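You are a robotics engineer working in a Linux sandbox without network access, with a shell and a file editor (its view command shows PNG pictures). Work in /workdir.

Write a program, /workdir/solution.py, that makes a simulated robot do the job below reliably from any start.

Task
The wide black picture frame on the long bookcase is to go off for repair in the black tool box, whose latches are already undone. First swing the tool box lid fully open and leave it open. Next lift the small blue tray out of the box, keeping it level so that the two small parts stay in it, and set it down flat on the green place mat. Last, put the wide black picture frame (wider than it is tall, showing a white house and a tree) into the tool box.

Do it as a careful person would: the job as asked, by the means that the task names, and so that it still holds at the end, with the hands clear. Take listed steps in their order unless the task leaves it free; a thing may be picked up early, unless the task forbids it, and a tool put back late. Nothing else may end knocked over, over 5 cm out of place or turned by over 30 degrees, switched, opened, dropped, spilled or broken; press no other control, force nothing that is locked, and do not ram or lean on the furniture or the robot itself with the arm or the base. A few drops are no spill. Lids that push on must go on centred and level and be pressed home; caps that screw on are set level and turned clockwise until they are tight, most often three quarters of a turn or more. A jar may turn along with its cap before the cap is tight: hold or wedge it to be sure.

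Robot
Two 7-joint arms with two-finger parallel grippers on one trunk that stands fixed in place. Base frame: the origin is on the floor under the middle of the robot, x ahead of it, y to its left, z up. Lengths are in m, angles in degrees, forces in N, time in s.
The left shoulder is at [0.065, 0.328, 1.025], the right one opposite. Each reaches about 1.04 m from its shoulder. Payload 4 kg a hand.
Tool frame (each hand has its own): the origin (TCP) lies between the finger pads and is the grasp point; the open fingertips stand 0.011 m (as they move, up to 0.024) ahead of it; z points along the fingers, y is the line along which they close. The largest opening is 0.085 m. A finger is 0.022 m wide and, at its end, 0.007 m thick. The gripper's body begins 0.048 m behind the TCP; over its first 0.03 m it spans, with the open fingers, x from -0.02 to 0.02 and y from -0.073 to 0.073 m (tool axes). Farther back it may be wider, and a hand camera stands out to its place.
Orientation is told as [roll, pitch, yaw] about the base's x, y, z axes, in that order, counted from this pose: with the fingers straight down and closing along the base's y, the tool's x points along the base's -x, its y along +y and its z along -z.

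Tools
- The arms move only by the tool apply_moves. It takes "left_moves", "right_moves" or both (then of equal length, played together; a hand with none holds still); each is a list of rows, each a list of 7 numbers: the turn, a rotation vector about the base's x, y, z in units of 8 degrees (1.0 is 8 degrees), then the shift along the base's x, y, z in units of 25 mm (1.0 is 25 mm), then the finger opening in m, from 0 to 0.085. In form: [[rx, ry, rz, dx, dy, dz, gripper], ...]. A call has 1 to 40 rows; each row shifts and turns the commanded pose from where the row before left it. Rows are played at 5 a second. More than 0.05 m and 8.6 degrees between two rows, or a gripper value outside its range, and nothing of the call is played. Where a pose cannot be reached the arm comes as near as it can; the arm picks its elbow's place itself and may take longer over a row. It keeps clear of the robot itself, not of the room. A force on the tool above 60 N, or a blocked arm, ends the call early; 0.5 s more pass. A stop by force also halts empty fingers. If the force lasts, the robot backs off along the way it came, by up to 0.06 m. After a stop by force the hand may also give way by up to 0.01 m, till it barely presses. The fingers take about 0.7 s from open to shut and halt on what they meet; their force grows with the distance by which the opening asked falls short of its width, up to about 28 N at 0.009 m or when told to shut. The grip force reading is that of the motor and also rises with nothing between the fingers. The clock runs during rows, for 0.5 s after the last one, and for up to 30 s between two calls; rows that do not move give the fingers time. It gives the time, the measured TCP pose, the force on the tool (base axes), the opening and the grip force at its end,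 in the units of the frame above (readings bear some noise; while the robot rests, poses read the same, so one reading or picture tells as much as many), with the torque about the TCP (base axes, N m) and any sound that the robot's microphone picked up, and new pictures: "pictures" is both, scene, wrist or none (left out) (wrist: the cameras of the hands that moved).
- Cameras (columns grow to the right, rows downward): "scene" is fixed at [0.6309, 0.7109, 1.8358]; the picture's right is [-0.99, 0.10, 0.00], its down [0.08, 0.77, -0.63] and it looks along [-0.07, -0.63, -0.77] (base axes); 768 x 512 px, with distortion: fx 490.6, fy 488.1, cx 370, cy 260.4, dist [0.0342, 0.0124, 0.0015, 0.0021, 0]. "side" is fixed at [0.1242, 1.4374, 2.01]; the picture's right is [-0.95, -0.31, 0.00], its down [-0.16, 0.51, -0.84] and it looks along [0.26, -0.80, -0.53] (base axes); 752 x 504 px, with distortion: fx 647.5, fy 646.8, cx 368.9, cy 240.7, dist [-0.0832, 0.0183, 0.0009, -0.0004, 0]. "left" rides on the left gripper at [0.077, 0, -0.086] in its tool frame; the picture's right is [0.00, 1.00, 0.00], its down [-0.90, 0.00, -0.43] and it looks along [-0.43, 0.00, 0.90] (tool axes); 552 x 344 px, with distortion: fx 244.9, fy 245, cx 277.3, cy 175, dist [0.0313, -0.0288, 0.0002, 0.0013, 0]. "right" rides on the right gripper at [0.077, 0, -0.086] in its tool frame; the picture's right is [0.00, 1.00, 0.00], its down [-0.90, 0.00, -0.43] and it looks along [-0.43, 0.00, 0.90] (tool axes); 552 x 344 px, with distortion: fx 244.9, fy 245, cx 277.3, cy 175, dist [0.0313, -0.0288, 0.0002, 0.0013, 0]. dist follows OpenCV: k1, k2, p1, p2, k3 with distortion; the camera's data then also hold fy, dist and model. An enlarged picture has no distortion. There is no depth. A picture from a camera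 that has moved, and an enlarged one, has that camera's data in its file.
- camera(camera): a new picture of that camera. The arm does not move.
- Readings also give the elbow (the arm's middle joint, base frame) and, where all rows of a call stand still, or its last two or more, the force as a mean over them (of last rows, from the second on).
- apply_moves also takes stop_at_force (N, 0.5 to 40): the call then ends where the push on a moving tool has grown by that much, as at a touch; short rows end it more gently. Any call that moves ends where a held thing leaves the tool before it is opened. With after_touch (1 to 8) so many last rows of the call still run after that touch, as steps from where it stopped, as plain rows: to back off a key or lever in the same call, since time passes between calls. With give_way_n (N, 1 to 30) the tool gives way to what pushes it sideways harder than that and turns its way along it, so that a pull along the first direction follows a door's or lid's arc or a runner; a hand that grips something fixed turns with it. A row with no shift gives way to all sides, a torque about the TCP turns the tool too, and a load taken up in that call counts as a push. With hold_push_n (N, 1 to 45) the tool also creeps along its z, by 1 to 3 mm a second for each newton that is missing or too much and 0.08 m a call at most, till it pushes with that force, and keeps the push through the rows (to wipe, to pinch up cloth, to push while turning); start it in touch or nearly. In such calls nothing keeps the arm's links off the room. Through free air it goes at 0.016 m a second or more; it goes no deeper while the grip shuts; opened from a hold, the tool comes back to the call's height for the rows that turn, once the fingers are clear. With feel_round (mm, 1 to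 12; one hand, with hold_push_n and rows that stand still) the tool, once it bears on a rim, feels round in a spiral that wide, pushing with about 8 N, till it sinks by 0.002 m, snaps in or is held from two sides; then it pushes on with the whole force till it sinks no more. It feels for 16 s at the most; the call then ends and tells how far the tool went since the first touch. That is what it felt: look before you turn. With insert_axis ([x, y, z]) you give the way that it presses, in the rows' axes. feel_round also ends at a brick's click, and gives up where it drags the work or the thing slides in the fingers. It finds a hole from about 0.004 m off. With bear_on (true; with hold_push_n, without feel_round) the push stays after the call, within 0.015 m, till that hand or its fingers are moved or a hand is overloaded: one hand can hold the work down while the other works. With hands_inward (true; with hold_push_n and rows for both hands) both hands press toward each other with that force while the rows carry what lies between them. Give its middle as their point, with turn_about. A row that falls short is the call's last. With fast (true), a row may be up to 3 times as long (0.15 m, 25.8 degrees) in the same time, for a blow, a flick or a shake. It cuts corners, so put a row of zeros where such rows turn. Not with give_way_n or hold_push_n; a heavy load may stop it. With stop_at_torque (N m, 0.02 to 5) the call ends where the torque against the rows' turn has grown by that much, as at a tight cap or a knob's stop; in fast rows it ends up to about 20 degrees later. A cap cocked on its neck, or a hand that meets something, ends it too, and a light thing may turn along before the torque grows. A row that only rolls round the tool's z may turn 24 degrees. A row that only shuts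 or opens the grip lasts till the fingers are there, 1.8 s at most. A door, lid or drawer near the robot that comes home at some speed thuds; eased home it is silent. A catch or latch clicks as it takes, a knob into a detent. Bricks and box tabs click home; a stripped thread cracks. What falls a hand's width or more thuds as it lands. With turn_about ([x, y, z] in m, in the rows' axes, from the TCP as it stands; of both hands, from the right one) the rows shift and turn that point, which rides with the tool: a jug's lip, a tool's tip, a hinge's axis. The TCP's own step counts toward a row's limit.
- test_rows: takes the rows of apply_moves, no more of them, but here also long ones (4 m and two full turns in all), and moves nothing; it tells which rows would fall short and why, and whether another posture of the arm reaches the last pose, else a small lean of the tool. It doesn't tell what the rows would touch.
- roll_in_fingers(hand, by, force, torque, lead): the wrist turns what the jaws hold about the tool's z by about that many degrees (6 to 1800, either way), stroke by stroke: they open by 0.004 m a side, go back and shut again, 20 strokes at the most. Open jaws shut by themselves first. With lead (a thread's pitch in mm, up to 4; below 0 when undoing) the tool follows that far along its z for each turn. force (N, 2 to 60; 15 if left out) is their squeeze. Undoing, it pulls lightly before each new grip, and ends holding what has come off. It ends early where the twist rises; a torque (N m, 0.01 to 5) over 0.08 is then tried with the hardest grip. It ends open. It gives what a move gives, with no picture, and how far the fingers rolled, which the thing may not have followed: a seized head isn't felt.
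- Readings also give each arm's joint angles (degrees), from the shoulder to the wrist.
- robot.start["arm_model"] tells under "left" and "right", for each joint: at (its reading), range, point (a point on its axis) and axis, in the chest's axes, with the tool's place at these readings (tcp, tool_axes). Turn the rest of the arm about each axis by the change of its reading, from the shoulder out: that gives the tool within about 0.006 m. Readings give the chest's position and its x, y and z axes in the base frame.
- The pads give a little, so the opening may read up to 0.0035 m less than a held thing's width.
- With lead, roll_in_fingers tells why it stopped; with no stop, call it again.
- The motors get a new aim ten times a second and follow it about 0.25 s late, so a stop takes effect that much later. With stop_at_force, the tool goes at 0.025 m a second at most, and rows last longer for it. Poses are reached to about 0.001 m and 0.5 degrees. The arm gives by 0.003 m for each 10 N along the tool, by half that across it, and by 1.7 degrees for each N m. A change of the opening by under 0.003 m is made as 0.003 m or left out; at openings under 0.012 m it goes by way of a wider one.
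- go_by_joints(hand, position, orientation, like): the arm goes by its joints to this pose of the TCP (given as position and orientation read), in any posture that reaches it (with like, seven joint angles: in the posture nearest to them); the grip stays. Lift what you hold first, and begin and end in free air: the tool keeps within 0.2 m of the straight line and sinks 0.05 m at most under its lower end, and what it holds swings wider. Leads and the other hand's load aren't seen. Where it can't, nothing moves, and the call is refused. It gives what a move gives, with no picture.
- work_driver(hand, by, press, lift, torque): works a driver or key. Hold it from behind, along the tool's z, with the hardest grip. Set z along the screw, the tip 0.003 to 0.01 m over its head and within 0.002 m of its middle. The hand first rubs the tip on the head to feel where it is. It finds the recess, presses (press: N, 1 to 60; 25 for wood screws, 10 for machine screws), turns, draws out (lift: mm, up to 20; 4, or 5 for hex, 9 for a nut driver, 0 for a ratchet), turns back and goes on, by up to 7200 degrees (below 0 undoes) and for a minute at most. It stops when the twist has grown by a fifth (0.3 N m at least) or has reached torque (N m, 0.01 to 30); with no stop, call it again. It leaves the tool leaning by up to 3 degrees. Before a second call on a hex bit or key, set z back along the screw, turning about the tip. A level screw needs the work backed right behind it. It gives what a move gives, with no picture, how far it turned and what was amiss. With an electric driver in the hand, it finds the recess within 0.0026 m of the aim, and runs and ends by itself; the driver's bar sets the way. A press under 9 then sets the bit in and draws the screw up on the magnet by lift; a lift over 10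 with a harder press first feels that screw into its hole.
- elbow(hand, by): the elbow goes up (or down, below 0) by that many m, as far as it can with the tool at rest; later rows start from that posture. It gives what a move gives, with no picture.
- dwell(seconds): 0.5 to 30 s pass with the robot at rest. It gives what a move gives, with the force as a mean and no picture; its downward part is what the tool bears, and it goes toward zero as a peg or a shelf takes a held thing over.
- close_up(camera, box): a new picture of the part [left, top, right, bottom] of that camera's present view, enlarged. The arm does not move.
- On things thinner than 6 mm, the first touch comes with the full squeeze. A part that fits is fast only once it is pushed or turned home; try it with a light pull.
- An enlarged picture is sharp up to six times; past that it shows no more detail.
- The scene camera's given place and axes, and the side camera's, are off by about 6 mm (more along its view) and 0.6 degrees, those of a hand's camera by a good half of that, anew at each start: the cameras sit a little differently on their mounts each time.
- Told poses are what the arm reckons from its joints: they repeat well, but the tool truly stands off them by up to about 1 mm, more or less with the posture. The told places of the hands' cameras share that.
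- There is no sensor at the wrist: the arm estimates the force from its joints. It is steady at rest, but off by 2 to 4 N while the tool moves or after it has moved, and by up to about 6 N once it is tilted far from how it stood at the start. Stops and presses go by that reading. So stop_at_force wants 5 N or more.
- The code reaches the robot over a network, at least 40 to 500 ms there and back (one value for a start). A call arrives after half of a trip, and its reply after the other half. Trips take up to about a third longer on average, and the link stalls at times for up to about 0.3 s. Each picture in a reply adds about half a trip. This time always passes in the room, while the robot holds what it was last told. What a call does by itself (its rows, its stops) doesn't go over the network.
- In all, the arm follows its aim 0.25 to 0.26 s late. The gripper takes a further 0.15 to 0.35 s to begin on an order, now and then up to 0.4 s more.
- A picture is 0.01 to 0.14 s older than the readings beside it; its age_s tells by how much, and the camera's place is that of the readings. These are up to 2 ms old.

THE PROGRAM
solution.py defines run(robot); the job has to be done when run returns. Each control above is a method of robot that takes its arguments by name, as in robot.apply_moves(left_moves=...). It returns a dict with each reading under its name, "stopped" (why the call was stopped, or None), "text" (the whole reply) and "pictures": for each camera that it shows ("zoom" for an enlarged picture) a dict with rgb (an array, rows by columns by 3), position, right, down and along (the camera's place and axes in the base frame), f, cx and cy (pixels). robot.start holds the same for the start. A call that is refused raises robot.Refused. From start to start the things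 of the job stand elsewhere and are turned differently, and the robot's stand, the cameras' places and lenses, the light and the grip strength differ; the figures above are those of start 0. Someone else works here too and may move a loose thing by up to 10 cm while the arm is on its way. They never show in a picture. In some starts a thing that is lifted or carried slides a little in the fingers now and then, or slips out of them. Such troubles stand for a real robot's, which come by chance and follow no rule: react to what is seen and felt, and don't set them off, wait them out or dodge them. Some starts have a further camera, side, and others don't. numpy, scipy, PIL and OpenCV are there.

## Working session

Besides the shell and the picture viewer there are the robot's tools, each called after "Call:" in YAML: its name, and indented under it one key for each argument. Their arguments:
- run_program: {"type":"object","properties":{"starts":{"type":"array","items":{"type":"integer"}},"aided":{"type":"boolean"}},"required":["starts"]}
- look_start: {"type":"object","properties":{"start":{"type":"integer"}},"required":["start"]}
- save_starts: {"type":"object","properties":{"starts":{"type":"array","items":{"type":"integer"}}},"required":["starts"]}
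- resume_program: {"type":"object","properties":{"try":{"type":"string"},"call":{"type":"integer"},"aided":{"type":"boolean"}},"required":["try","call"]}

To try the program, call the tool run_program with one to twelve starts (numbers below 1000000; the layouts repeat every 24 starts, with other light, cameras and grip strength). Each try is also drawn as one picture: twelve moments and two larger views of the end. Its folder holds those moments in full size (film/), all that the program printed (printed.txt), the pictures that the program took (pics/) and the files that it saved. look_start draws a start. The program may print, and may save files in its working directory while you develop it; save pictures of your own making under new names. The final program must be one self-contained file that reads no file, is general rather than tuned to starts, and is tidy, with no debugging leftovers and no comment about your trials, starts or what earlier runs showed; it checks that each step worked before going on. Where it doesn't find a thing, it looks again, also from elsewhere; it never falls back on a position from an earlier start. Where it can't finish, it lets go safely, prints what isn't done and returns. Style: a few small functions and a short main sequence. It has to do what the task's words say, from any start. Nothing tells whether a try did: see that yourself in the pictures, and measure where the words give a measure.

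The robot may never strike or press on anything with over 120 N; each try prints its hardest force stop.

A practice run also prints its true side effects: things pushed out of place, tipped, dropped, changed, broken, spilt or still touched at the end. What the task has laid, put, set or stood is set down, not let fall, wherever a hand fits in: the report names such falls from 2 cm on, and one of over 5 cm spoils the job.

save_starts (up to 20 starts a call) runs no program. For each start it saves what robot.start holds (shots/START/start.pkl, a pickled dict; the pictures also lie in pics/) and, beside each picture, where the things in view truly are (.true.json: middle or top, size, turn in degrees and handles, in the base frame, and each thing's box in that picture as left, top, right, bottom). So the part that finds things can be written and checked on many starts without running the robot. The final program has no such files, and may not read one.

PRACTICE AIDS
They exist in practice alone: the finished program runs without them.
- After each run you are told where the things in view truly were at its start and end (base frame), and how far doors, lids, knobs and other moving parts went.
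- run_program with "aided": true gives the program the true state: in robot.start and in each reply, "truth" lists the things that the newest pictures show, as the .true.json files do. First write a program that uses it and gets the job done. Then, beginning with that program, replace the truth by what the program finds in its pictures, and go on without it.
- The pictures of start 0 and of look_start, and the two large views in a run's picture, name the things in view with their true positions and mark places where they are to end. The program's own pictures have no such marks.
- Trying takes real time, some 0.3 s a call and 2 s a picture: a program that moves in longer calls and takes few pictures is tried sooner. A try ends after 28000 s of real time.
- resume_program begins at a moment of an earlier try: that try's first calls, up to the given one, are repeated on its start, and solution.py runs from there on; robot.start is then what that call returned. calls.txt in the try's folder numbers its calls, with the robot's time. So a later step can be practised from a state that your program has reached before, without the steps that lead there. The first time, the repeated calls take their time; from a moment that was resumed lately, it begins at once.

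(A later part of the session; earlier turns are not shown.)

Call:
run_program:
  starts: [120,121,122,123,124,125,126,127,128,130,131,133]
  aided: true

```text
start 120: the program ran to its end; ended at 210 s after 135 calls; force stops 0; side effects: frame was dropped, not set down; picture frame was let fall 8 cm into its place; picture: runs/023_start120/film.png
truly, at the start (base frame, m): tool box lid middle [0.677, 0.01, 1.095], turned to -0.0 degrees (shut 0.0, open 100.0); cork place mat middle [0.68, 0.34, 0.931], turned -90.0 degrees; picture frame middle [0.627, -0.374, 1.002], turned 37.0 degrees; tool box left latch middle [0.547, 0.122, 1.02], turned to 90.0 degrees (shut 0.0, open 90.0); tool box right latch middle [0.547, -0.102, 1.02], turned to 90.0 degrees (shut 0.0, open 90.0); picture frame middle [0.675, 0.549, 0.99], turned -104.0 degrees; disc case middle [0.627, 0.327, 0.812], turned -90.0 degrees; disc case middle [0.63, 0.351, 0.812], turned -90.0 degrees; disc case middle [0.628, 0.291, 0.812], turned -90.0 degrees; disc case middle [0.635, 0.339, 0.812], turned -90.0 degrees; disc case middle [0.633, 0.303, 0.812], turned -90.0 degrees; disc case middle [0.635, 0.315, 0.812], turned -90.0 degrees; disc case middle [0.632, 0.267, 0.812], turned -90.0 degrees; disc case middle [0.636, 0.279, 0.812], turned -90.0 degrees; disc case middle [0.629, 0.255, 0.812], turned -90.0 degrees; disc case middle [0.631, 0.243, 0.812], turned -90.0 degrees
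truly, at the end (base frame, m): tool box lid middle [0.846, 0.011, 1.153], turned to 100.0 degrees (shut 0.0, open 100.0); label dish middle [0.673, 0.34, 0.943], turned 0.0 degrees; cork place mat middle [0.68, 0.34, 0.931], turned -90.0 degrees; picture frame middle [0.688, 0.005, 0.95], turned -179.0 degrees; gig box top [0.681, 0.011, 0.934], turned -90.0 degrees; tool box left latch middle [0.548, 0.123, 1.02], turned to 90.0 degrees (shut 0.0, open 90.0); tool box right latch middle [0.548, -0.101, 1.02], turned to 90.0 degrees (shut 0.0, open 90.0); fader cap middle [0.653, 0.341, 0.943], turned 0.0 degrees; fader cap middle [0.693, 0.34, 0.943], turned 0.0 degrees; picture frame middle [0.675, 0.549, 0.99], turned -104.0 degrees
truly, parts that move: tool box lid turns from 0 (shut) to 100 (open) degrees: -0 at the start, -0 to 100 on the way, 100 at the end; tool box left latch turns from 0 (shut) to 90 (open) degrees: 90 at the start, 90 to 90 on the way, 90 at the end; tool box right latch turns from 0 (shut) to 90 (open) degrees: 90 at the start, 90 to 90 on the way, 90 at the end
DROP at 37 15 48 65 [ -17.9 -169.2  276.8]

start 121: the program ran to its end; ended at 236 s after 133 calls; force stops 0; side effects: frame was dropped, not set down; picture frame was let fall 14 cm into its place; picture: runs/023_start121/film.png
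truly, at the start (base frame, m): tool box lid middle [0.677, 0.01, 1.095], turned to -0.0 degrees (shut 0.0, open 100.0); cork place mat middle [0.68, 0.34, 0.931], turned -90.0 degrees; picture frame middle [0.661, -0.322, 1.002], turned 71.0 degrees; tool box left latch middle [0.547, 0.122, 1.02], turned to 90.0 degrees (shut 0.0, open 90.0); tool box right latch middle [0.547, -0.102, 1.02], turned to 90.0 degrees (shut 0.0, open 90.0); picture frame middle [0.675, 0.549, 0.99], turned -104.0 degrees; disc case middle [0.627, 0.327, 0.812], turned -90.0 degrees; disc case middle [0.63, 0.351, 0.812], turned -90.0 degrees; disc case middle [0.628, 0.291, 0.812], turned -90.0 degrees; disc case middle [0.635, 0.339, 0.812], turned -90.0 degrees; disc case middle [0.633, 0.303, 0.812], turned -90.0 degrees; disc case middle [0.635, 0.315, 0.812], turned -90.0 degrees; disc case middle [0.632, 0.267, 0.812], turned -90.0 degrees; disc case middle [0.636, 0.279, 0.812], turned -90.0 degrees; disc case middle [0.629, 0.255, 0.812], turned -90.0 degrees; disc case middle [0.631, 0.243, 0.812], turned -90.0 degrees
truly, at the end (base frame, m): tool box lid middle [0.848, 0.014, 1.153], turned to 100.0 degrees (shut 0.0, open 100.0); label dish middle [0.675, 0.339, 0.943], turned -1.0 degrees; cork place mat middle [0.68, 0.34, 0.931], turned -90.0 degrees; picture frame middle [0.698, -0.043, 1.008], turned 71.0 degrees; gig box top [0.683, 0.013, 0.934], turned -90.0 degrees; tool box left latch middle [0.549, 0.124, 1.02], turned to 90.0 degrees (shut 0.0, open 90.0); tool box right latch middle [0.551, -0.1, 1.02], turned to 90.0 degrees (shut 0.0, open 90.0); fader cap middle [0.655, 0.34, 0.943], turned -1.0 degrees; fader cap middle [0.695, 0.339, 0.943], turned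 -1.0 degrees; picture frame middle [0.675, 0.549, 0.99], turned -104.0 degrees
truly, parts that move: tool box lid turns from 0 (shut) to 100 (open) degrees: -0 at the start, -0 to 100 on the way, 100 at the end; tool box left latch turns from 0 (shut) to 90 (open) degrees: 90 at the start, 90 to 90 on the way, 90 at the end; tool box right latch turns from 0 (shut) to 90 (open) degrees: 90 at the start, 90 to 90 on the way, 90 at the end
DROP at 43 15 42 59 [ -2.9 -60.9 270.8]

start 122: the program ran to its end; ended at 215 s after 133 calls; force stops 0; side effects: frame was dropped, not set down; picture frame was let fall 14 cm into its place; picture: runs/023_start122/film.png
truly, at the start (base frame, m): tool box lid middle [0.677, 0.01, 1.095], turned to -0.0 degrees (shut 0.0, open 100.0); cork place mat middle [0.68, 0.34, 0.931], turned -90.0 degrees; picture frame middle [0.727, -0.39, 1.002], turned -24.0 degrees; tool box left latch middle [0.547, 0.122, 1.02], turned to 90.0 degrees (shut 0.0, open 90.0); tool box right latch middle [0.547, -0.102, 1.02], turned to 90.0 degrees (shut 0.0, open 90.0); picture frame middle [0.675, 0.549, 0.99], turned -104.0 degrees; disc case middle [0.627, 0.327, 0.812], turned -90.0 degrees; disc case middle [0.63, 0.351, 0.812], turned -90.0 degrees; disc case middle [0.628, 0.291, 0.812], turned -90.0 degrees; disc case middle [0.635, 0.339, 0.812], turned -90.0 degrees; disc case middle [0.633, 0.303, 0.812], turned -90.0 degrees; disc case middle [0.635, 0.315, 0.812], turned -90.0 degrees; disc case middle [0.632, 0.267, 0.812], turned -90.0 degrees; disc case middle [0.636, 0.279, 0.812], turned -90.0 degrees; disc case middle [0.629, 0.255, 0.812], turned -90.0 degrees; disc case middle [0.631,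 0.243, 0.812], turned -90.0 degrees
truly, at the end (base frame, m): tool box lid middle [0.848, 0.006, 1.153], turned to 100.0 degrees (shut 0.0, open 100.0); label dish middle [0.679, 0.336, 0.943], turned -14.0 degrees; cork place mat middle [0.68, 0.34, 0.931], turned -90.0 degrees; picture frame middle [0.708, -0.036, 1.008], turned 64.0 degrees; gig box top [0.683, 0.007, 0.934], turned -90.0 degrees; tool box left latch middle [0.551, 0.12, 1.02], turned to 90.0 degrees (shut 0.0, open 90.0); tool box right latch middle [0.549, -0.104, 1.02], turned to 90.0 degrees (shut 0.0, open 90.0); fader cap middle [0.659, 0.341, 0.943], turned -14.0 degrees; fader cap middle [0.698, 0.331, 0.943], turned -14.0 degrees; picture frame middle [0.675, 0.549, 0.99], turned -104.0 degrees
truly, parts that move: tool box lid turns from 0 (shut) to 100 (open) degrees: -0 at the start, -0 to 100 on the way, 100 at the end; tool box left latch turns from 0 (shut) to 90 (open) degrees: 90 at the start, 90 to 90 on the way, 90 at the end; tool box right latch turns from 0 (shut) to 90 (open) degrees: 90 at the start, 90 to 90 on the way, 90 at the end
DROP at 48 15 50 67 [ -2.3 -80.  278.9]

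start 123: the program ran to its end; ended at 248 s after 129 calls; force stops 0; side effects: frame was dropped, not set down; picture frame was let fall 15 cm into its place; picture: runs/023_start123/film.png
truly, at the start (base frame, m): tool box lid middle [0.627, 0.01, 1.095], turned to -0.0 degrees (shut 0.0, open 100.0); cork place mat middle [0.63, 0.34, 0.931], turned -90.0 degrees; picture frame middle [0.608, -0.283, 1.002], turned 146.0 degrees; tool box left latch middle [0.497, 0.122, 1.02], turned to 90.0 degrees (shut 0.0, open 90.0); tool box right latch middle [0.497, -0.102, 1.02], turned to 90.0 degrees (shut 0.0, open 90.0); picture frame middle [0.625, 0.549, 0.99], turned -104.0 degrees; disc case middle [0.577, 0.327, 0.812], turned -90.0 degrees; disc case middle [0.58, 0.351, 0.812], turned -90.0 degrees; disc case middle [0.578, 0.291, 0.812], turned -90.0 degrees; disc case middle [0.585, 0.339, 0.812], turned -90.0 degrees; disc case middle [0.585, 0.315, 0.812], turned -90.0 degrees; disc case middle [0.583, 0.303, 0.812], turned -90.0 degrees; disc case middle [0.586, 0.279, 0.812], turned -90.0 degrees; disc case middle [0.582, 0.267, 0.812], turned -90.0 degrees; disc case middle [0.579, 0.255, 0.812], turned -90.0 degrees; disc case middle [0.581, 0.243, 0.812], turned -90.0 degrees
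truly, at the end (base frame, m): tool box lid middle [0.8, 0.008, 1.153], turned to 100.0 degrees (shut 0.0, open 100.0); label dish middle [0.622, 0.34, 0.943], turned 0.0 degrees; cork place mat middle [0.63, 0.34, 0.931], turned -90.0 degrees; picture frame middle [0.645, -0.061, 1.008], turned -146.0 degrees; gig box top [0.634, 0.009, 0.934], turned -90.0 degrees; tool box left latch middle [0.502, 0.122, 1.02], turned to 90.0 degrees (shut 0.0, open 90.0); tool box right latch middle [0.501, -0.102, 1.02], turned to 90.0 degrees (shut 0.0, open 90.0); fader cap middle [0.602, 0.34, 0.943], turned 0.0 degrees; fader cap middle [0.643, 0.34, 0.943], turned -1.0 degrees; picture frame middle [0.625, 0.549, 0.99], turned -104.0 degrees
truly, parts that move: tool box lid turns from 0 (shut) to 100 (open) degrees: -0 at the start, -0 to 100 on the way, 100 at the end; tool box left latch turns from 0 (shut) to 90 (open) degrees: 90 at the start, 90 to 90 on the way, 90 at the end; tool box right latch turns from 0 (shut) to 90 (open) degrees: 90 at the start, 90 to 90 on the way, 90 at the end
DROP at 35 15 42 59 [ -10.6 -100.5  285.7]

start 124: the program ran to its end; ended at 243 s after 135 calls; force stops 0; side effects: frame was dropped, not set down; picture frame was let fall 8 cm into its place; picture: runs/023_start124/film.png
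truly, at the start (base frame, m): tool box lid middle [0.677, 0.01, 1.095], turned to -0.0 degrees (shut 0.0, open 100.0); cork place mat middle [0.68, 0.34, 0.931], turned -90.0 degrees; picture frame middle [0.72, -0.393, 1.002], turned -28.0 degrees; tool box left latch middle [0.547, 0.122, 1.02], turned to 90.0 degrees (shut 0.0, open 90.0); tool box right latch middle [0.547, -0.102, 1.02], turned to 90.0 degrees (shut 0.0, open 90.0); picture frame middle [0.675, 0.549, 0.99], turned -104.0 degrees; disc case middle [0.627, 0.327, 0.812], turned -90.0 degrees; disc case middle [0.63, 0.351, 0.812], turned -90.0 degrees; disc case middle [0.628, 0.291, 0.812], turned -90.0 degrees; disc case middle [0.635, 0.339, 0.812], turned -90.0 degrees; disc case middle [0.633, 0.303, 0.812], turned -90.0 degrees; disc case middle [0.635, 0.315, 0.812], turned -90.0 degrees; disc case middle [0.632, 0.267, 0.812], turned -90.0 degrees; disc case middle [0.636, 0.279, 0.812], turned -90.0 degrees; disc case middle [0.629, 0.255, 0.812], turned -90.0 degrees; disc case middle [0.631, 0.243, 0.812], turned -90.0 degrees
truly, at the end (base frame, m): tool box lid middle [0.848, 0.009, 1.153], turned to 100.0 degrees (shut 0.0, open 100.0); label dish middle [0.678, 0.343, 0.943], turned -14.0 degrees; cork place mat middle [0.68, 0.34, 0.931], turned -90.0 degrees; picture frame middle [0.683, -0.034, 1.006], turned 73.0 degrees; gig box top [0.682, 0.009, 0.934], turned -90.0 degrees; tool box left latch middle [0.55, 0.122, 1.02], turned to 90.0 degrees (shut 0.0, open 90.0); tool box right latch middle [0.549, -0.102, 1.02], turned to 90.0 degrees (shut 0.0, open 90.0); fader cap middle [0.659, 0.348, 0.943], turned -14.0 degrees; fader cap middle [0.697, 0.338, 0.943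], turned -14.0 degrees; picture frame middle [0.675, 0.549, 0.99], turned -104.0 degrees
truly, parts that move: tool box lid turns from 0 (shut) to 100 (open) degrees: -0 at the start, -0 to 100 on the way, 100 at the end; tool box left latch turns from 0 (shut) to 90 (open) degrees: 90 at the start, 90 to 90 on the way, 90 at the end; tool box right latch turns from 0 (shut) to 90 (open) degrees: 90 at the start, 90 to 90 on the way, 90 at the end
DROP at 56 15 49 66 [ -2.6 -59.4 219.7]

start 125: the program ran to its end; ended at 289 s after 174 calls; force stops 1, the hardest at 85 N; side effects: map mat was pushed out of place; gig box was pushed out of place; frame was dropped, not set down; picture frame was let fall 18 cm into its place; picture: runs/023_start125/film.png
truly, at the start (base frame, m): tool box lid middle [0.677, 0.01, 1.095], turned to -0.0 degrees (shut 0.0, open 100.0); cork place mat middle [0.759, 0.337, 0.931], turned 97.0 degrees; picture frame middle [0.679, -0.373, 1.002], turned -134.0 degrees; tool box left latch middle [0.547, 0.122, 1.02], turned to 90.0 degrees (shut 0.0, open 90.0); tool box right latch middle [0.547, -0.102, 1.02], turned to 90.0 degrees (shut 0.0, open 90.0); picture frame middle [0.675, 0.549, 0.99], turned -104.0 degrees; disc case middle [0.627, 0.327, 0.812], turned -90.0 degrees; disc case middle [0.63, 0.351, 0.812], turned -90.0 degrees; disc case middle [0.628, 0.291, 0.812], turned -90.0 degrees; disc case middle [0.635, 0.339, 0.812], turned -90.0 degrees; disc case middle [0.633, 0.303, 0.812], turned -90.0 degrees; disc case middle [0.635, 0.315, 0.812], turned -90.0 degrees; disc case middle [0.632, 0.267, 0.812], turned -90.0 degrees; disc case middle [0.636, 0.279, 0.812], turned -90.0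 degrees; disc case middle [0.629, 0.255, 0.812], turned -90.0 degrees; disc case middle [0.631, 0.243, 0.812], turned -90.0 degrees
truly, at the end (base frame, m): tool box lid middle [0.857, 0.118, 1.162], turned to 89.7 degrees (shut 0.0, open 100.0); label dish middle [0.775, 0.428, 0.943], turned -50.0 degrees; cork place mat middle [0.767, 0.435, 0.931], turned 82.0 degrees; picture frame middle [0.707, 0.031, 0.955], turned -97.0 degrees; gig box top [0.712, 0.139, 0.934], turned -98.0 degrees; tool box left latch middle [0.596, 0.268, 1.02], turned to 90.0 degrees (shut 0.0, open 90.0); tool box right latch middle [0.565, 0.046, 1.02], turned to 90.0 degrees (shut 0.0, open 90.0); picture frame middle [0.675, 0.572, 0.99], turned -96.0 degrees
truly, parts that move: tool box lid turns from 0 (shut) to 100 (open) degrees: -0 at the start, -0 to 100 on the way, 89.7 at the end; tool box left latch turns from 0 (shut) to 90 (open) degrees: 90 at the start, 90 to 90 on the way, 90 at the end; tool box right latch turns from 0 (shut) to 90 (open) degrees: 90 at the start, 90 to 90 on the way, 90 at the end
move_tray: the tray met something on its way down
DROP at 52 15 58 75 [  -1.5 -151.   287.7]

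start 126: the program ran to its end; ended at 239 s after 135 calls; force stops 0; side effects: frame was dropped, not set down; picture frame was let fall 9 cm into its place; picture: runs/023_start126/film.png
truly, at the start (base frame, m): tool box lid middle [0.627, 0.01, 1.095], turned to -0.0 degrees (shut 0.0, open 100.0); cork place mat middle [0.63, 0.34, 0.931], turned -90.0 degrees; picture frame middle [0.668, -0.45, 1.002], turned -144.0 degrees; tool box left latch middle [0.497, 0.122, 1.02], turned to 90.0 degrees (shut 0.0, open 90.0); tool box right latch middle [0.497, -0.102, 1.02], turned to 90.0 degrees (shut 0.0, open 90.0); picture frame middle [0.625, 0.549, 0.99], turned -104.0 degrees; disc case middle [0.577, 0.327, 0.812], turned -90.0 degrees; disc case middle [0.58, 0.351, 0.812], turned -90.0 degrees; disc case middle [0.578, 0.291, 0.812], turned -90.0 degrees; disc case middle [0.585, 0.339, 0.812], turned -90.0 degrees; disc case middle [0.585, 0.315, 0.812], turned -90.0 degrees; disc case middle [0.583, 0.303, 0.812], turned -90.0 degrees; disc case middle [0.586, 0.279, 0.812], turned -90.0 degrees; disc case middle [0.582, 0.267, 0.812], turned -90.0 degrees; disc case middle [0.579, 0.255, 0.812], turned -90.0 degrees; disc case middle [0.581, 0.243, 0.812], turned -90.0 degrees
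truly, at the end (base frame, m): tool box lid middle [0.797, 0.01, 1.153], turned to 100.0 degrees (shut 0.0, open 100.0); label dish middle [0.625, 0.338, 0.943], turned -2.0 degrees; cork place mat middle [0.63, 0.34, 0.931], turned -90.0 degrees; picture frame middle [0.563, -0.327, 1.016], turned -35.0 degrees; gig box top [0.631, 0.011, 0.934], turned -90.0 degrees; tool box left latch middle [0.499, 0.123, 1.02], turned to 90.0 degrees (shut 0.0, open 90.0); tool box right latch middle [0.498, -0.101, 1.02], turned to 90.0 degrees (shut 0.0, open 90.0); fader cap middle [0.605, 0.339, 0.943], turned -2.0 degrees; fader cap middle [0.645, 0.337, 0.943], turned -2.0 degrees; picture frame middle [0.625, 0.549, 0.99], turned -104.0 degrees
truly, parts that move: tool box lid turns from 0 (shut) to 100 (open) degrees: -0 at the start, -0 to 100 on the way, 100 at the end; tool box left latch turns from 0 (shut) to 90 (open) degrees: 90 at the start, 90 to 90 on the way, 90 at the end; tool box right latch turns from 0 (shut) to 90 (open) degrees: 90 at the start, 90 to 90 on the way, 90 at the end
DROP at 38 15 59 76 [   0.2 -235.4  286.4]

start 127: the program ran to its end; ended at 293 s after 158 calls; force stops 0; side effects: frame was dropped, not set down; picture frame was let fall 12 cm into its place; picture: runs/023_start127/film.png
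truly, at the start (base frame, m): tool box lid middle [0.627, 0.01, 1.095], turned to -0.0 degrees (shut 0.0, open 100.0); cork place mat middle [0.63, 0.34, 0.931], turned -90.0 degrees; picture frame middle [0.543, -0.389, 1.002], turned 102.0 degrees; tool box left latch middle [0.497, 0.122, 1.02], turned to 90.0 degrees (shut 0.0, open 90.0); tool box right latch middle [0.497, -0.102, 1.02], turned to 90.0 degrees (shut 0.0, open 90.0); picture frame middle [0.625, 0.549, 0.99], turned -104.0 degrees; disc case middle [0.577, 0.327, 0.812], turned -90.0 degrees; disc case middle [0.58, 0.351, 0.812], turned -90.0 degrees; disc case middle [0.578, 0.291, 0.812], turned -90.0 degrees; disc case middle [0.585, 0.339, 0.812], turned -90.0 degrees; disc case middle [0.585, 0.315, 0.812], turned -90.0 degrees; disc case middle [0.583, 0.303, 0.812], turned -90.0 degrees; disc case middle [0.586, 0.279, 0.812], turned -90.0 degrees; disc case middle [0.582, 0.267, 0.812], turned -90.0 degrees; disc case middle [0.579, 0.255, 0.812], turned -90.0 degrees; disc case middle [0.581, 0.243, 0.812], turned -90.0 degrees
truly, at the end (base frame, m): tool box lid middle [0.796, 0.01, 1.153], turned to 100.0 degrees (shut 0.0, open 100.0); label dish middle [0.631, 0.343, 0.943], turned 2.0 degrees; cork place mat middle [0.63, 0.34, 0.931], turned -90.0 degrees; picture frame middle [0.626, 0.07, 1.02], turned 4.0 degrees; gig box top [0.63, 0.009, 0.934], turned -90.0 degrees; tool box left latch middle [0.497, 0.121, 1.02], turned to 90.0 degrees (shut 0.0, open 90.0); tool box right latch middle [0.498, -0.103, 1.02], turned to 90.0 degrees (shut 0.0, open 90.0); fader cap middle [0.611, 0.343, 0.943], turned 2.0 degrees; fader cap middle [0.651, 0.344, 0.943], turned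 1.0 degrees; picture frame middle [0.625, 0.549, 0.99], turned -104.0 degrees
truly, parts that move: tool box lid turns from 0 (shut) to 100 (open) degrees: -0 at the start, -0 to 100 on the way, 100 at the end; tool box left latch turns from 0 (shut) to 90 (open) degrees: 90 at the start, 90 to 90 on the way, 90 at the end; tool box right latch turns from 0 (shut) to 90 (open) degrees: 90 at the start, 90 to 90 on the way, 90 at the end
stow_frame: the frame is not where it was
DROP at 43 15 53 70 [ -15.3 -127.7  277.4]

start 128: the program ran to its end; ended at 246 s after 168 calls; force stops 0; side effects: picture frame was let fall 5 cm into its place; picture: runs/023_start128/film.png
truly, at the start (base frame, m): tool box lid middle [0.727, 0.06, 1.095], turned to -0.0 degrees (shut 0.0, open 100.0); cork place mat middle [0.73, 0.39, 0.931], turned -90.0 degrees; picture frame middle [0.746, -0.253, 1.002], turned 138.0 degrees; tool box left latch middle [0.597, 0.172, 1.02], turned to 90.0 degrees (shut 0.0, open 90.0); tool box right latch middle [0.597, -0.052, 1.02], turned to 90.0 degrees (shut 0.0, open 90.0); disc case middle [0.678, 0.341, 0.812], turned -90.0 degrees; disc case middle [0.677, 0.377, 0.812], turned -90.0 degrees; disc case middle [0.679, 0.305, 0.812], turned -90.0 degrees; disc case middle [0.682, 0.317, 0.812], turned -90.0 degrees; disc case middle [0.681, 0.293, 0.812], turned -90.0 degrees; disc case middle [0.683, 0.353, 0.812], turned -90.0 degrees; disc case middle [0.679, 0.269, 0.812], turned -90.0 degrees; disc case middle [0.686, 0.329, 0.812], turned -90.0 degrees; disc case middle [0.685, 0.365, 0.812], turned -90.0 degrees; disc case middle [0.68, 0.401, 0.812], turned -90.0 degrees; disc case middle [0.678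, 0.257, 0.812], turned -90.0 degrees
truly, at the end (base frame, m): tool box lid middle [0.896, 0.057, 1.153], turned to 100.0 degrees (shut 0.0, open 100.0); label dish middle [0.731, 0.399, 0.943], turned -29.0 degrees; cork place mat middle [0.73, 0.39, 0.931], turned -90.0 degrees; picture frame middle [0.697, -0.227, 1.004], turned 138.0 degrees; gig box top [0.731, 0.059, 0.934], turned -91.0 degrees; tool box left latch middle [0.599, 0.172, 1.02], turned to 90.0 degrees (shut 0.0, open 90.0); tool box right latch middle [0.597, -0.052, 1.02], turned to 90.0 degrees (shut 0.0, open 90.0); fader cap middle [0.711, 0.41, 0.943], turned -28.0 degrees
truly, parts that move: tool box lid turns from 0 (shut) to 100 (open) degrees: -0 at the start, -0 to 100 on the way, 100 at the end; tool box left latch turns from 0 (shut) to 90 (open) degrees: 90 at the start, 90 to 90 on the way, 90 at the end; tool box right latch turns from 0 (shut) to 90 (open) degrees: 90 at the start, 90 to 90 on the way, 90 at the end
move_tray: the left hand did not get there (stopped in row 5 (left hand): the held thing left the tool; the commanded pose is now the measured one)
DROP at 36 15 37 54 [ -40.8 -298.4  249.3]

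start 130: the program ran to its end; ended at 269 s after 132 calls; force stops 0; side effects: frame was dropped, not set down; picture frame was let fall 15 cm into its place; picture: runs/023_start130/film.png
truly, at the start (base frame, m): tool box lid middle [0.677, 0.06, 1.095], turned to -0.0 degrees (shut 0.0, open 100.0); cork place mat middle [0.68, 0.39, 0.931], turned -90.0 degrees; picture frame middle [0.66, -0.302, 1.002], turned -61.0 degrees; tool box left latch middle [0.547, 0.172, 1.02], turned to 90.0 degrees (shut 0.0, open 90.0); tool box right latch middle [0.547, -0.052, 1.02], turned to 90.0 degrees (shut 0.0, open 90.0); disc case middle [0.628, 0.341, 0.812], turned -90.0 degrees; disc case middle [0.627, 0.377, 0.812], turned -90.0 degrees; disc case middle [0.629, 0.305, 0.812], turned -90.0 degrees; disc case middle [0.632, 0.317, 0.812], turned -90.0 degrees; disc case middle [0.633, 0.353, 0.812], turned -90.0 degrees; disc case middle [0.631, 0.293, 0.812], turned -90.0 degrees; disc case middle [0.636, 0.329, 0.812], turned -90.0 degrees; disc case middle [0.635, 0.365, 0.812], turned -90.0 degrees; disc case middle [0.629, 0.269, 0.812], turned -90.0 degrees; disc case middle [0.63, 0.401, 0.812], turned -90.0 degrees; disc case middle [0.628, 0.257, 0.812], turned -90.0 degrees
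truly, at the end (base frame, m): tool box lid middle [0.849, 0.056, 1.153], turned to 100.0 degrees (shut 0.0, open 100.0); label dish middle [0.675, 0.377, 0.943], turned -15.0 degrees; cork place mat middle [0.68, 0.39, 0.931], turned -90.0 degrees; picture frame middle [0.708, -0.006, 1.008], turned 58.0 degrees; gig box top [0.683, 0.057, 0.934], turned -90.0 degrees; tool box left latch middle [0.551, 0.169, 1.02], turned to 90.0 degrees (shut 0.0, open 90.0); tool box right latch middle [0.55, -0.055, 1.02], turned to 90.0 degrees (shut 0.0, open 90.0); fader cap middle [0.656, 0.382, 0.943], turned -15.0 degrees; fader cap middle [0.695, 0.372, 0.943], turned -15.0 degrees
truly, parts that move: tool box lid turns from 0 (shut) to 100 (open) degrees: -0 at the start, -0 to 100 on the way, 100 at the end; tool box left latch turns from 0 (shut) to 90 (open) degrees: 90 at the start, 90 to 90 on the way, 90 at the end; tool box right latch turns from 0 (shut) to 90 (open) degrees: 90 at the start, 90 to 90 on the way, 90 at the end
DROP at 42 15 45 62 [ -6.3 -87.3 285.8]

start 131: the program ran to its end; ended at 265 s after 138 calls; force stops 0; side effects: frame was dropped, not set down; picture frame was let fall 9 cm into its place; picture: runs/023_start131/film.png
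truly, at the start (base frame, m): tool box lid middle [0.627, 0.06, 1.095], turned to -0.0 degrees (shut 0.0, open 100.0); cork place mat middle [0.63, 0.39, 0.931], turned -90.0 degrees; picture frame middle [0.754, -0.288, 1.002], turned 152.0 degrees; tool box left latch middle [0.497, 0.172, 1.02], turned to 90.0 degrees (shut 0.0, open 90.0); tool box right latch middle [0.497, -0.052, 1.02], turned to 90.0 degrees (shut 0.0, open 90.0); disc case middle [0.578, 0.341, 0.812], turned -90.0 degrees; disc case middle [0.577, 0.377, 0.812], turned -90.0 degrees; disc case middle [0.579, 0.305, 0.812], turned -90.0 degrees; disc case middle [0.582, 0.317, 0.812], turned -90.0 degrees; disc case middle [0.583, 0.353, 0.812], turned -90.0 degrees; disc case middle [0.581, 0.293, 0.812], turned -90.0 degrees; disc case middle [0.586, 0.329, 0.812], turned -90.0 degrees; disc case middle [0.585, 0.365, 0.812], turned -90.0 degrees; disc case middle [0.579, 0.269, 0.812], turned -90.0 degrees; disc case middle [0.58, 0.401, 0.812], turned -90.0 degrees; disc case middle [0.585, 0.389, 0.812], turned -90.0 degrees
truly, at the end (base frame, m): tool box lid middle [0.799, 0.06, 1.153], turned to 100.0 degrees (shut 0.0, open 100.0); label dish middle [0.629, 0.382, 0.943], turned 0.0 degrees; cork place mat middle [0.63, 0.39, 0.931], turned -90.0 degrees; picture frame middle [0.629, 0.032, 1.008], turned -120.0 degrees; gig box top [0.634, 0.061, 0.934], turned -90.0 degrees; tool box left latch middle [0.501, 0.173, 1.02], turned to 90.0 degrees (shut 0.0, open 90.0); fader cap middle [0.61, 0.383, 0.943], turned 1.0 degrees; tool box right latch middle [0.5, -0.051, 1.02], turned to 90.0 degrees (shut 0.0, open 90.0); fader cap middle [0.65, 0.383, 0.943], turned 0.0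 degrees; picture frame middle [0.625, 0.599, 0.99], turned -104.0 degrees; tool box middle [0.632, 0.061, 0.994], turned -90.0 degrees
truly, parts that move: tool box lid turns from 0 (shut) to 100 (open) degrees: -0 at the start, -0 to 100 on the way, 100 at the end; tool box left latch turns from 0 (shut) to 90 (open) degrees: 90 at the start, 90 to 90 on the way, 90 at the end; tool box right latch turns from 0 (shut) to 90 (open) degrees: 90 at the start, 90 to 90 on the way, 90 at the end
DROP at 50 15 44 61 [ -4.3 -62.9 231.1]

start 133: the program ran to its end; ended at 228 s after 135 calls; force stops 0; side effects: picture frame was let fall 5 cm into its place; picture: runs/023_start133/film.png
truly, at the start (base frame, m): tool box lid middle [0.627, 0.01, 1.095], turned to -0.0 degrees (shut 0.0, open 100.0); cork place mat middle [0.63, 0.34, 0.931], turned -90.0 degrees; picture frame middle [0.727, -0.3, 1.002], turned 156.0 degrees; tool box left latch middle [0.497, 0.122, 1.02], turned to 90.0 degrees (shut 0.0, open 90.0); tool box right latch middle [0.497, -0.102, 1.02], turned to 90.0 degrees (shut 0.0, open 90.0); picture frame middle [0.625, 0.549, 0.99], turned -104.0 degrees; disc case middle [0.577, 0.327, 0.812], turned -90.0 degrees; disc case middle [0.58, 0.351, 0.812], turned -90.0 degrees; disc case middle [0.578, 0.291, 0.812], turned -90.0 degrees; disc case middle [0.585, 0.339, 0.812], turned -90.0 degrees; disc case middle [0.585, 0.315, 0.812], turned -90.0 degrees; disc case middle [0.583, 0.303, 0.812], turned -90.0 degrees; disc case middle [0.586, 0.279, 0.812], turned -90.0 degrees; disc case middle [0.582, 0.267, 0.812], turned -90.0 degrees; disc case middle [0.579, 0.255, 0.812], turned -90.0 degrees; disc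 case middle [0.581, 0.243, 0.812], turned -90.0 degrees
truly, at the end (base frame, m): tool box lid middle [0.797, 0.01, 1.153], turned to 100.0 degrees (shut 0.0, open 100.0); label dish middle [0.626, 0.34, 0.943], turned 0.0 degrees; cork place mat middle [0.63, 0.34, 0.931], turned -90.0 degrees; picture frame middle [0.64, -0.002, 1.006], turned -120.0 degrees; gig box top [0.631, 0.01, 0.934], turned -90.0 degrees; tool box left latch middle [0.498, 0.122, 1.02], turned to 90.0 degrees (shut 0.0, open 90.0); tool box right latch middle [0.498, -0.102, 1.02], turned to 90.0 degrees (shut 0.0, open 90.0); fader cap middle [0.606, 0.341, 0.943], turned 0.0 degrees; fader cap middle [0.646, 0.34, 0.943], turned 0.0 degrees; picture frame middle [0.625, 0.549, 0.99], turned -104.0 degrees
truly, parts that move: tool box lid turns from 0 (shut) to 100 (open) degrees: -0 at the start, -0 to 100 on the way, 100 at the end; tool box left latch turns from 0 (shut) to 90 (open) degrees: 90 at the start, 90 to 90 on the way, 90 at the end; tool box right latch turns from 0 (shut) to 90 (open) degrees: 90 at the start, 90 to 90 on the way, 90 at the end
DROP at 54 15 43 60 [  0.8 -32.3 184.1]
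```

```bash
cd /workdir && grep -n "" runs/023_start125/log.txt | sed -n '/mat at/,/frame at/p' | cut -c1-260 | head -64
```

```text
40: * mat at [765. 334. 930.] yaw 8.5 ERR [ 6.4 -2.8  0.   1.5] match 0.78 2.4s
41:  #55 l t93 n5 p[ 374.5  163.4 1260.8] o[  0  52 153] F[1.  1.1 1.3] op85.1 q[ 16 -28  -5 108  -8  49   8]   
42:  #56 look [('tool box ', [0.846, 0.01, 1.153], 100.0), ('label dis', [0.681, 0.011, 0.944], 0), ('picture f', [0.679, -0.373, 1.002], 0)]
43: * tray at [682.  11. 934.] yaw 0.5 ERR [ 1.5 -0.   0.   0.5] match 0.73 5.0s
44: * parts [[-4.0, -20.0], [-4.0, 20.0]]
45:  #62 l t106 n12 p[ 712.9  -51.  1065.9] o[   0   35 -179] F[0.1 0.7 0.7] op31.9 q[ 30  46 -24  46  44  67 -53]   
46:  #63 look [('tool box ', [0.846, 0.01, 1.153], 100.0), ('label dis', [0.681, 0.011, 0.944], 0), ('picture f', [0.679, -0.373, 1.002], 0)]
47: * confirm tray at [680.   8. 934.] yaw 0.0 ERR [-1.3 -2.8  0.   0. ] match 0.92 moved 4 mm 0 deg
48: * parts []
49:  #69 l t112 n2 p[ 665.2  -54.1 1045.6] o[   0   30 -180] F[-0.2 -1.6  0.3] op31.9 q[ 29  44 -27  53  43  68 -56]   
50:  #70 l t116 n8 p[710.1 -55.8 969.2] o[   0   30 -180] F[-3.5 -0.2  4.9] op31.9 q[ 29  52 -24  52  44  61 -56] {'stop_at_force': 12.0}  
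51:  #71 look [('tool box ', [0.846, 0.01, 1.153], 100.0), ('label dis', [0.683, 0.01, 0.944], 0), ('picture f', [0.679, -0.373, 1.002], 0)]
52: * confirm tray at [681.   7. 934.] yaw -0.2 ERR [-2.4 -3.3  0.  -0.2] match 0.86 moved 2 mm 0 deg
53:  #72 l t118 n2 p[710.3 -54.8 969.1] o[  0  30 180] F[-4.1 -0.7  7.4] op31.9 q[ 29  52 -24  52  44  61 -56]   
54:  #73 l t120 n3 p[710.8 -55.2 969.2] o[   0   30 -180] F[-2.4 -0.1  7.3] op4.2 q[ 29  52 -24  51  44  61 -56] {'pictures': 'wrist'}  
55:      held [('label dis', [-25.0, 63.0, -25.0], 0)]
56:  #74 l t126 n28 p[ 726.2  265.5 1112.4] o[  1  30 128] F[-12.5  -8.4   2. ] op4.2 q[-24  48 -58  44  21  79  40] {'pictures': 'wrist'}  
57:      held [('label dis', [37.0, 55.0, -33.0], 7)]
58:  #75 l t128 n10 p[ 727.6  262.2 1100.7] o[  0  30 127] F[-1.9  0.1 -1.3] op4.2 q[-25  48 -59  46  22  77  39] {'stop_at_force': 5.0, 'pictures': 'wrist'} stopped in row 2 (left hand): the force on the tool changed by as much 
59:      held [('label dis', [35.0, 57.0, -30.0], 6)]
60:  #76 l t129 n40 p[ 727.2  263.7 1097.6] o[  0  30 127] F[-1.2 -0.7  0.4] op4.2 q[-25  48 -59  47  22  77  39] {'stop_at_force': 5.0, 'pictures': 'wrist'} stopped in row 4 (left hand): the force on the tool changed by as much 
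61:      held [('label dis', [36.0, 57.0, -31.0], 5)]
62:  #77 l t138 n40 p[ 697.   -55.7 1091.3] o[  0  30 180] F[-0.2 -0.5  3.5] op4.2 q[ 32  48 -25  34  40  78 -46] {'pictures': 'wrist'}  
63:      held [('label dis', [-24.0, 64.0, -29.0], 1)]
64:  #78 l t140 n15 p[ 706.7  -52.8 1078.7] o[   2   33 -179] F[-1.1  0.7  2.8] op4.2 q[ 30  46 -25  43  42  70 -51] {'pictures': 'wrist'} stopped in row 9 (left hand): the force on the tool passed its limit a 
65:      held [('label dis', [-25.0, 63.0, -17.0], 13)]
66:  #79 l t141 n7 p[ 706.9  -52.8 1078.7] o[   2   33 -179] F[-0.2  0.2  2. ] op4.2 q[ 30  47 -25  42  42  71 -51] {'stop_at_force': 5.0, 'pictures': 'wrist'} stopped in row 2 (left hand): the force on the tool changed by as much 
67:      held [('label dis', [-25.0, 63.0, -17.0], 13)]
68:  #80 l t143 n40 p[ 706.9  -52.8 1078.8] o[   1   33 -179] F[-0.8  0.5  1.4] op4.2 q[ 30  47 -25  41  42  72 -50] {'stop_at_force': 5.0, 'pictures': 'wrist'} stopped in row 5 (left hand): the force on the tool changed by as much 
69:      held [('label dis', [-25.0, 63.0, -16.0], 13)]
70:  #81 l t145 n3 p[ 706.9  -52.8 1078.7] o[   1   33 -179] F[-1.2  0.4  1. ] op31.9 q[ 30  47 -25  41  42  72 -50]   
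71:move_tray: the tray met something on its way down
72:  #82 l t146 n6 p[ 676.9  -52.4 1123.8] o[   1   33 -179] F[-0.1 -1.1  0.5] op31.9 q[ 32  43 -25  41  41  76 -50]   
73:  #83 l t150 n10 p[ 363.1  140.9 1261. ] o[  0  52 149] F[-0.6 -1.4  1.5] op31.9 q[ 23 -28  -4 108  -7  49   7]   
74:  #84 l t152 n1 p[ 363.2  140.9 1260.9] o[  0  52 149] F[-0.6 -1.4  1.4] op85.1 q[ 23 -28  -4 108  -7  49   7]   
75:  #85 l t154 n0 p[ 414.9  328.  1259.9] o[  0  52 180] F[ 0.4 -1.7  0.9] op85.1 q[  0 -28   0 108   0  48   0]   
76:  #86 look [('tool box ', [0.857, 0.118, 1.162], 89.9), ('label dis', [0.712, 0.011, 0.944], 0), ('picture f', [0.679, -0.373, 1.002], 0)]
77: * lid 88.0 89.9
78: * cell box at [710. 138. 930.] yaw -9.0 ERR [-1.3 -1.   0.  -1. ]
79: * mat at [773. 426. 930.] yaw -5.8 ERR [ 6.1 -9.3  0.   2.2] match 0.83 2.4s
80:  #94 l t161 n3 p[ 400.8  226.9 1259.7] o[  0  52 164] F[-0.1  0.2  0.9] op85.1 q[ 10 -28  -3 108  -5  48   4]   
81:  #95 look [('tool box ', [0.857, 0.118, 1.162], 89.9), ('label dis', [0.712, 0.011, 0.944], 0), ('picture f', [0.679, -0.373, 1.002], 0)]
82: * tray at [715.   9. 934.] yaw -5.8 ERR [ 2.5 -2.   0.   2.2] match 0.71 3.9s
83: * parts [[-14.0, 48.0], [-28.0, 54.0]]
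84:  #101 l t171 n10 p[ 685.3   76.6 1046.1] o[  0  30 174] F[-0.3 -0.9  0.5] op32.3 q[ 16  33 -20  70  29  53 -37]   
85:  #102 look [('tool box ', [0.857, 0.118, 1.162], 89.9), ('label dis', [0.712, 0.011, 0.944], 0), ('picture f', [0.679, -0.373, 1.002], 0)]
86: * confirm tray at [710.  10. 934.] yaw -7.9 ERR [-2.2 -0.6  0.   0.1] match 0.85 moved 5 mm 2 deg
87: * parts [[-6.0, 44.0], [-16.0, 32.0]]
88:  #108 l t176 n1 p[ 693.1   75.6 1042. ] o[  0  30 172] F[-1.2 -1.5  1. ] op32.3 q[ 14  34 -21  70  28  52 -34]   
89:  #109 l t181 n8 p[738.   70.  966.9] o[  0  30 172] F[ 0.2 -0.3  1.8] op32.3 q[ 15  43 -18  67  30  45 -35] {'stop_at_force': 12.0}  
90:  #110 look [('tool box ', [0.857, 0.118, 1.162], 89.9), ('label dis', [0.712, 0.011, 0.944], 0), ('picture f', [0.679, -0.373, 1.002], 0)]
91: * confirm tray at [710.  10. 934.] yaw -7.4 ERR [-2.2 -0.6  0.   0.6] match 0.80 moved 0 mm 0 deg
92:  #111 l t182 n1 p[738.5  70.6 966.5] o[  0  30 172] F[0.9 0.4 1.9] op32.3 q[ 15  43 -18  67  30  46 -34]   
93:  #112 l t184 n3 p[739.2  69.8 966.7] o[  0  30 172] F[0.4 0.8 1.6] op4.2 q[ 16  44 -18  66  30  46 -34] {'pictures': 'wrist'}  
94:      held [('label dis', [-26.0, -60.0, -23.0], 0)]
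95:  #113 l t191 n32 p[ 748.4  488.8 1118. ] o[   0   30 -141] F[-0.1 -0.8 -0.8] op4.2 q[-10  38  -9  46  23  72 -38] {'pictures': 'wrist'}  
96:      held [('label dis', [26.0, -60.0, -24.0], 2), ('picture f', [-74.0, 83.0, -128.0], 0)]
97:  #114 l t197 n11 p[747.5 487.9 994.9] o[   0   30 -141] F[-0.5 -0.1 -0.5] op4.2 q[-10  40  -7  66  27  51 -46] {'stop_at_force': 5.0, 'pictures': 'wrist'}  
98:      held [('label dis', [26.0, -60.0, -24.0], 2), ('picture f', [-76.0, 84.0, -5.0], 3)]
99:  #115 l t201 n19 p[748.9 487.7 968.2] o[   0   30 -140] F[-1.3  0.2  3. ] op4.2 q[ -9  41  -6  68  27  48 -48] {'stop_at_force': 5.0, 'pictures': 'wrist'} stopped in row 16 (left hand): the force on the tool changed by as muc 
100:      held [('label dis', [26.0, -60.0, -23.0], 2), ('picture f', [-75.0, 84.0, 22.0], 0)]
101:  #116 l t203 n3 p[748.8 487.7 968.3] o[   0   30 -140] F[-1.4 -0.2  1.8] op31.9 q[ -9  41  -6  68  27  48 -48]   
102:  #117 l t206 n13 p[ 727.3  469.6 1106.7] o[   0   30 -140] F[-1.1  0.4  0. ] op31.9 q[ -8  34  -7  56  23  67 -41]   
103:  #118 l t209 n10 p[ 407.6  403.5 1260. ] o[   0   52 -168] F[-0.2  0.1  0.7] op31.9 q[-10 -28   1 108   2  48  -1]   
```

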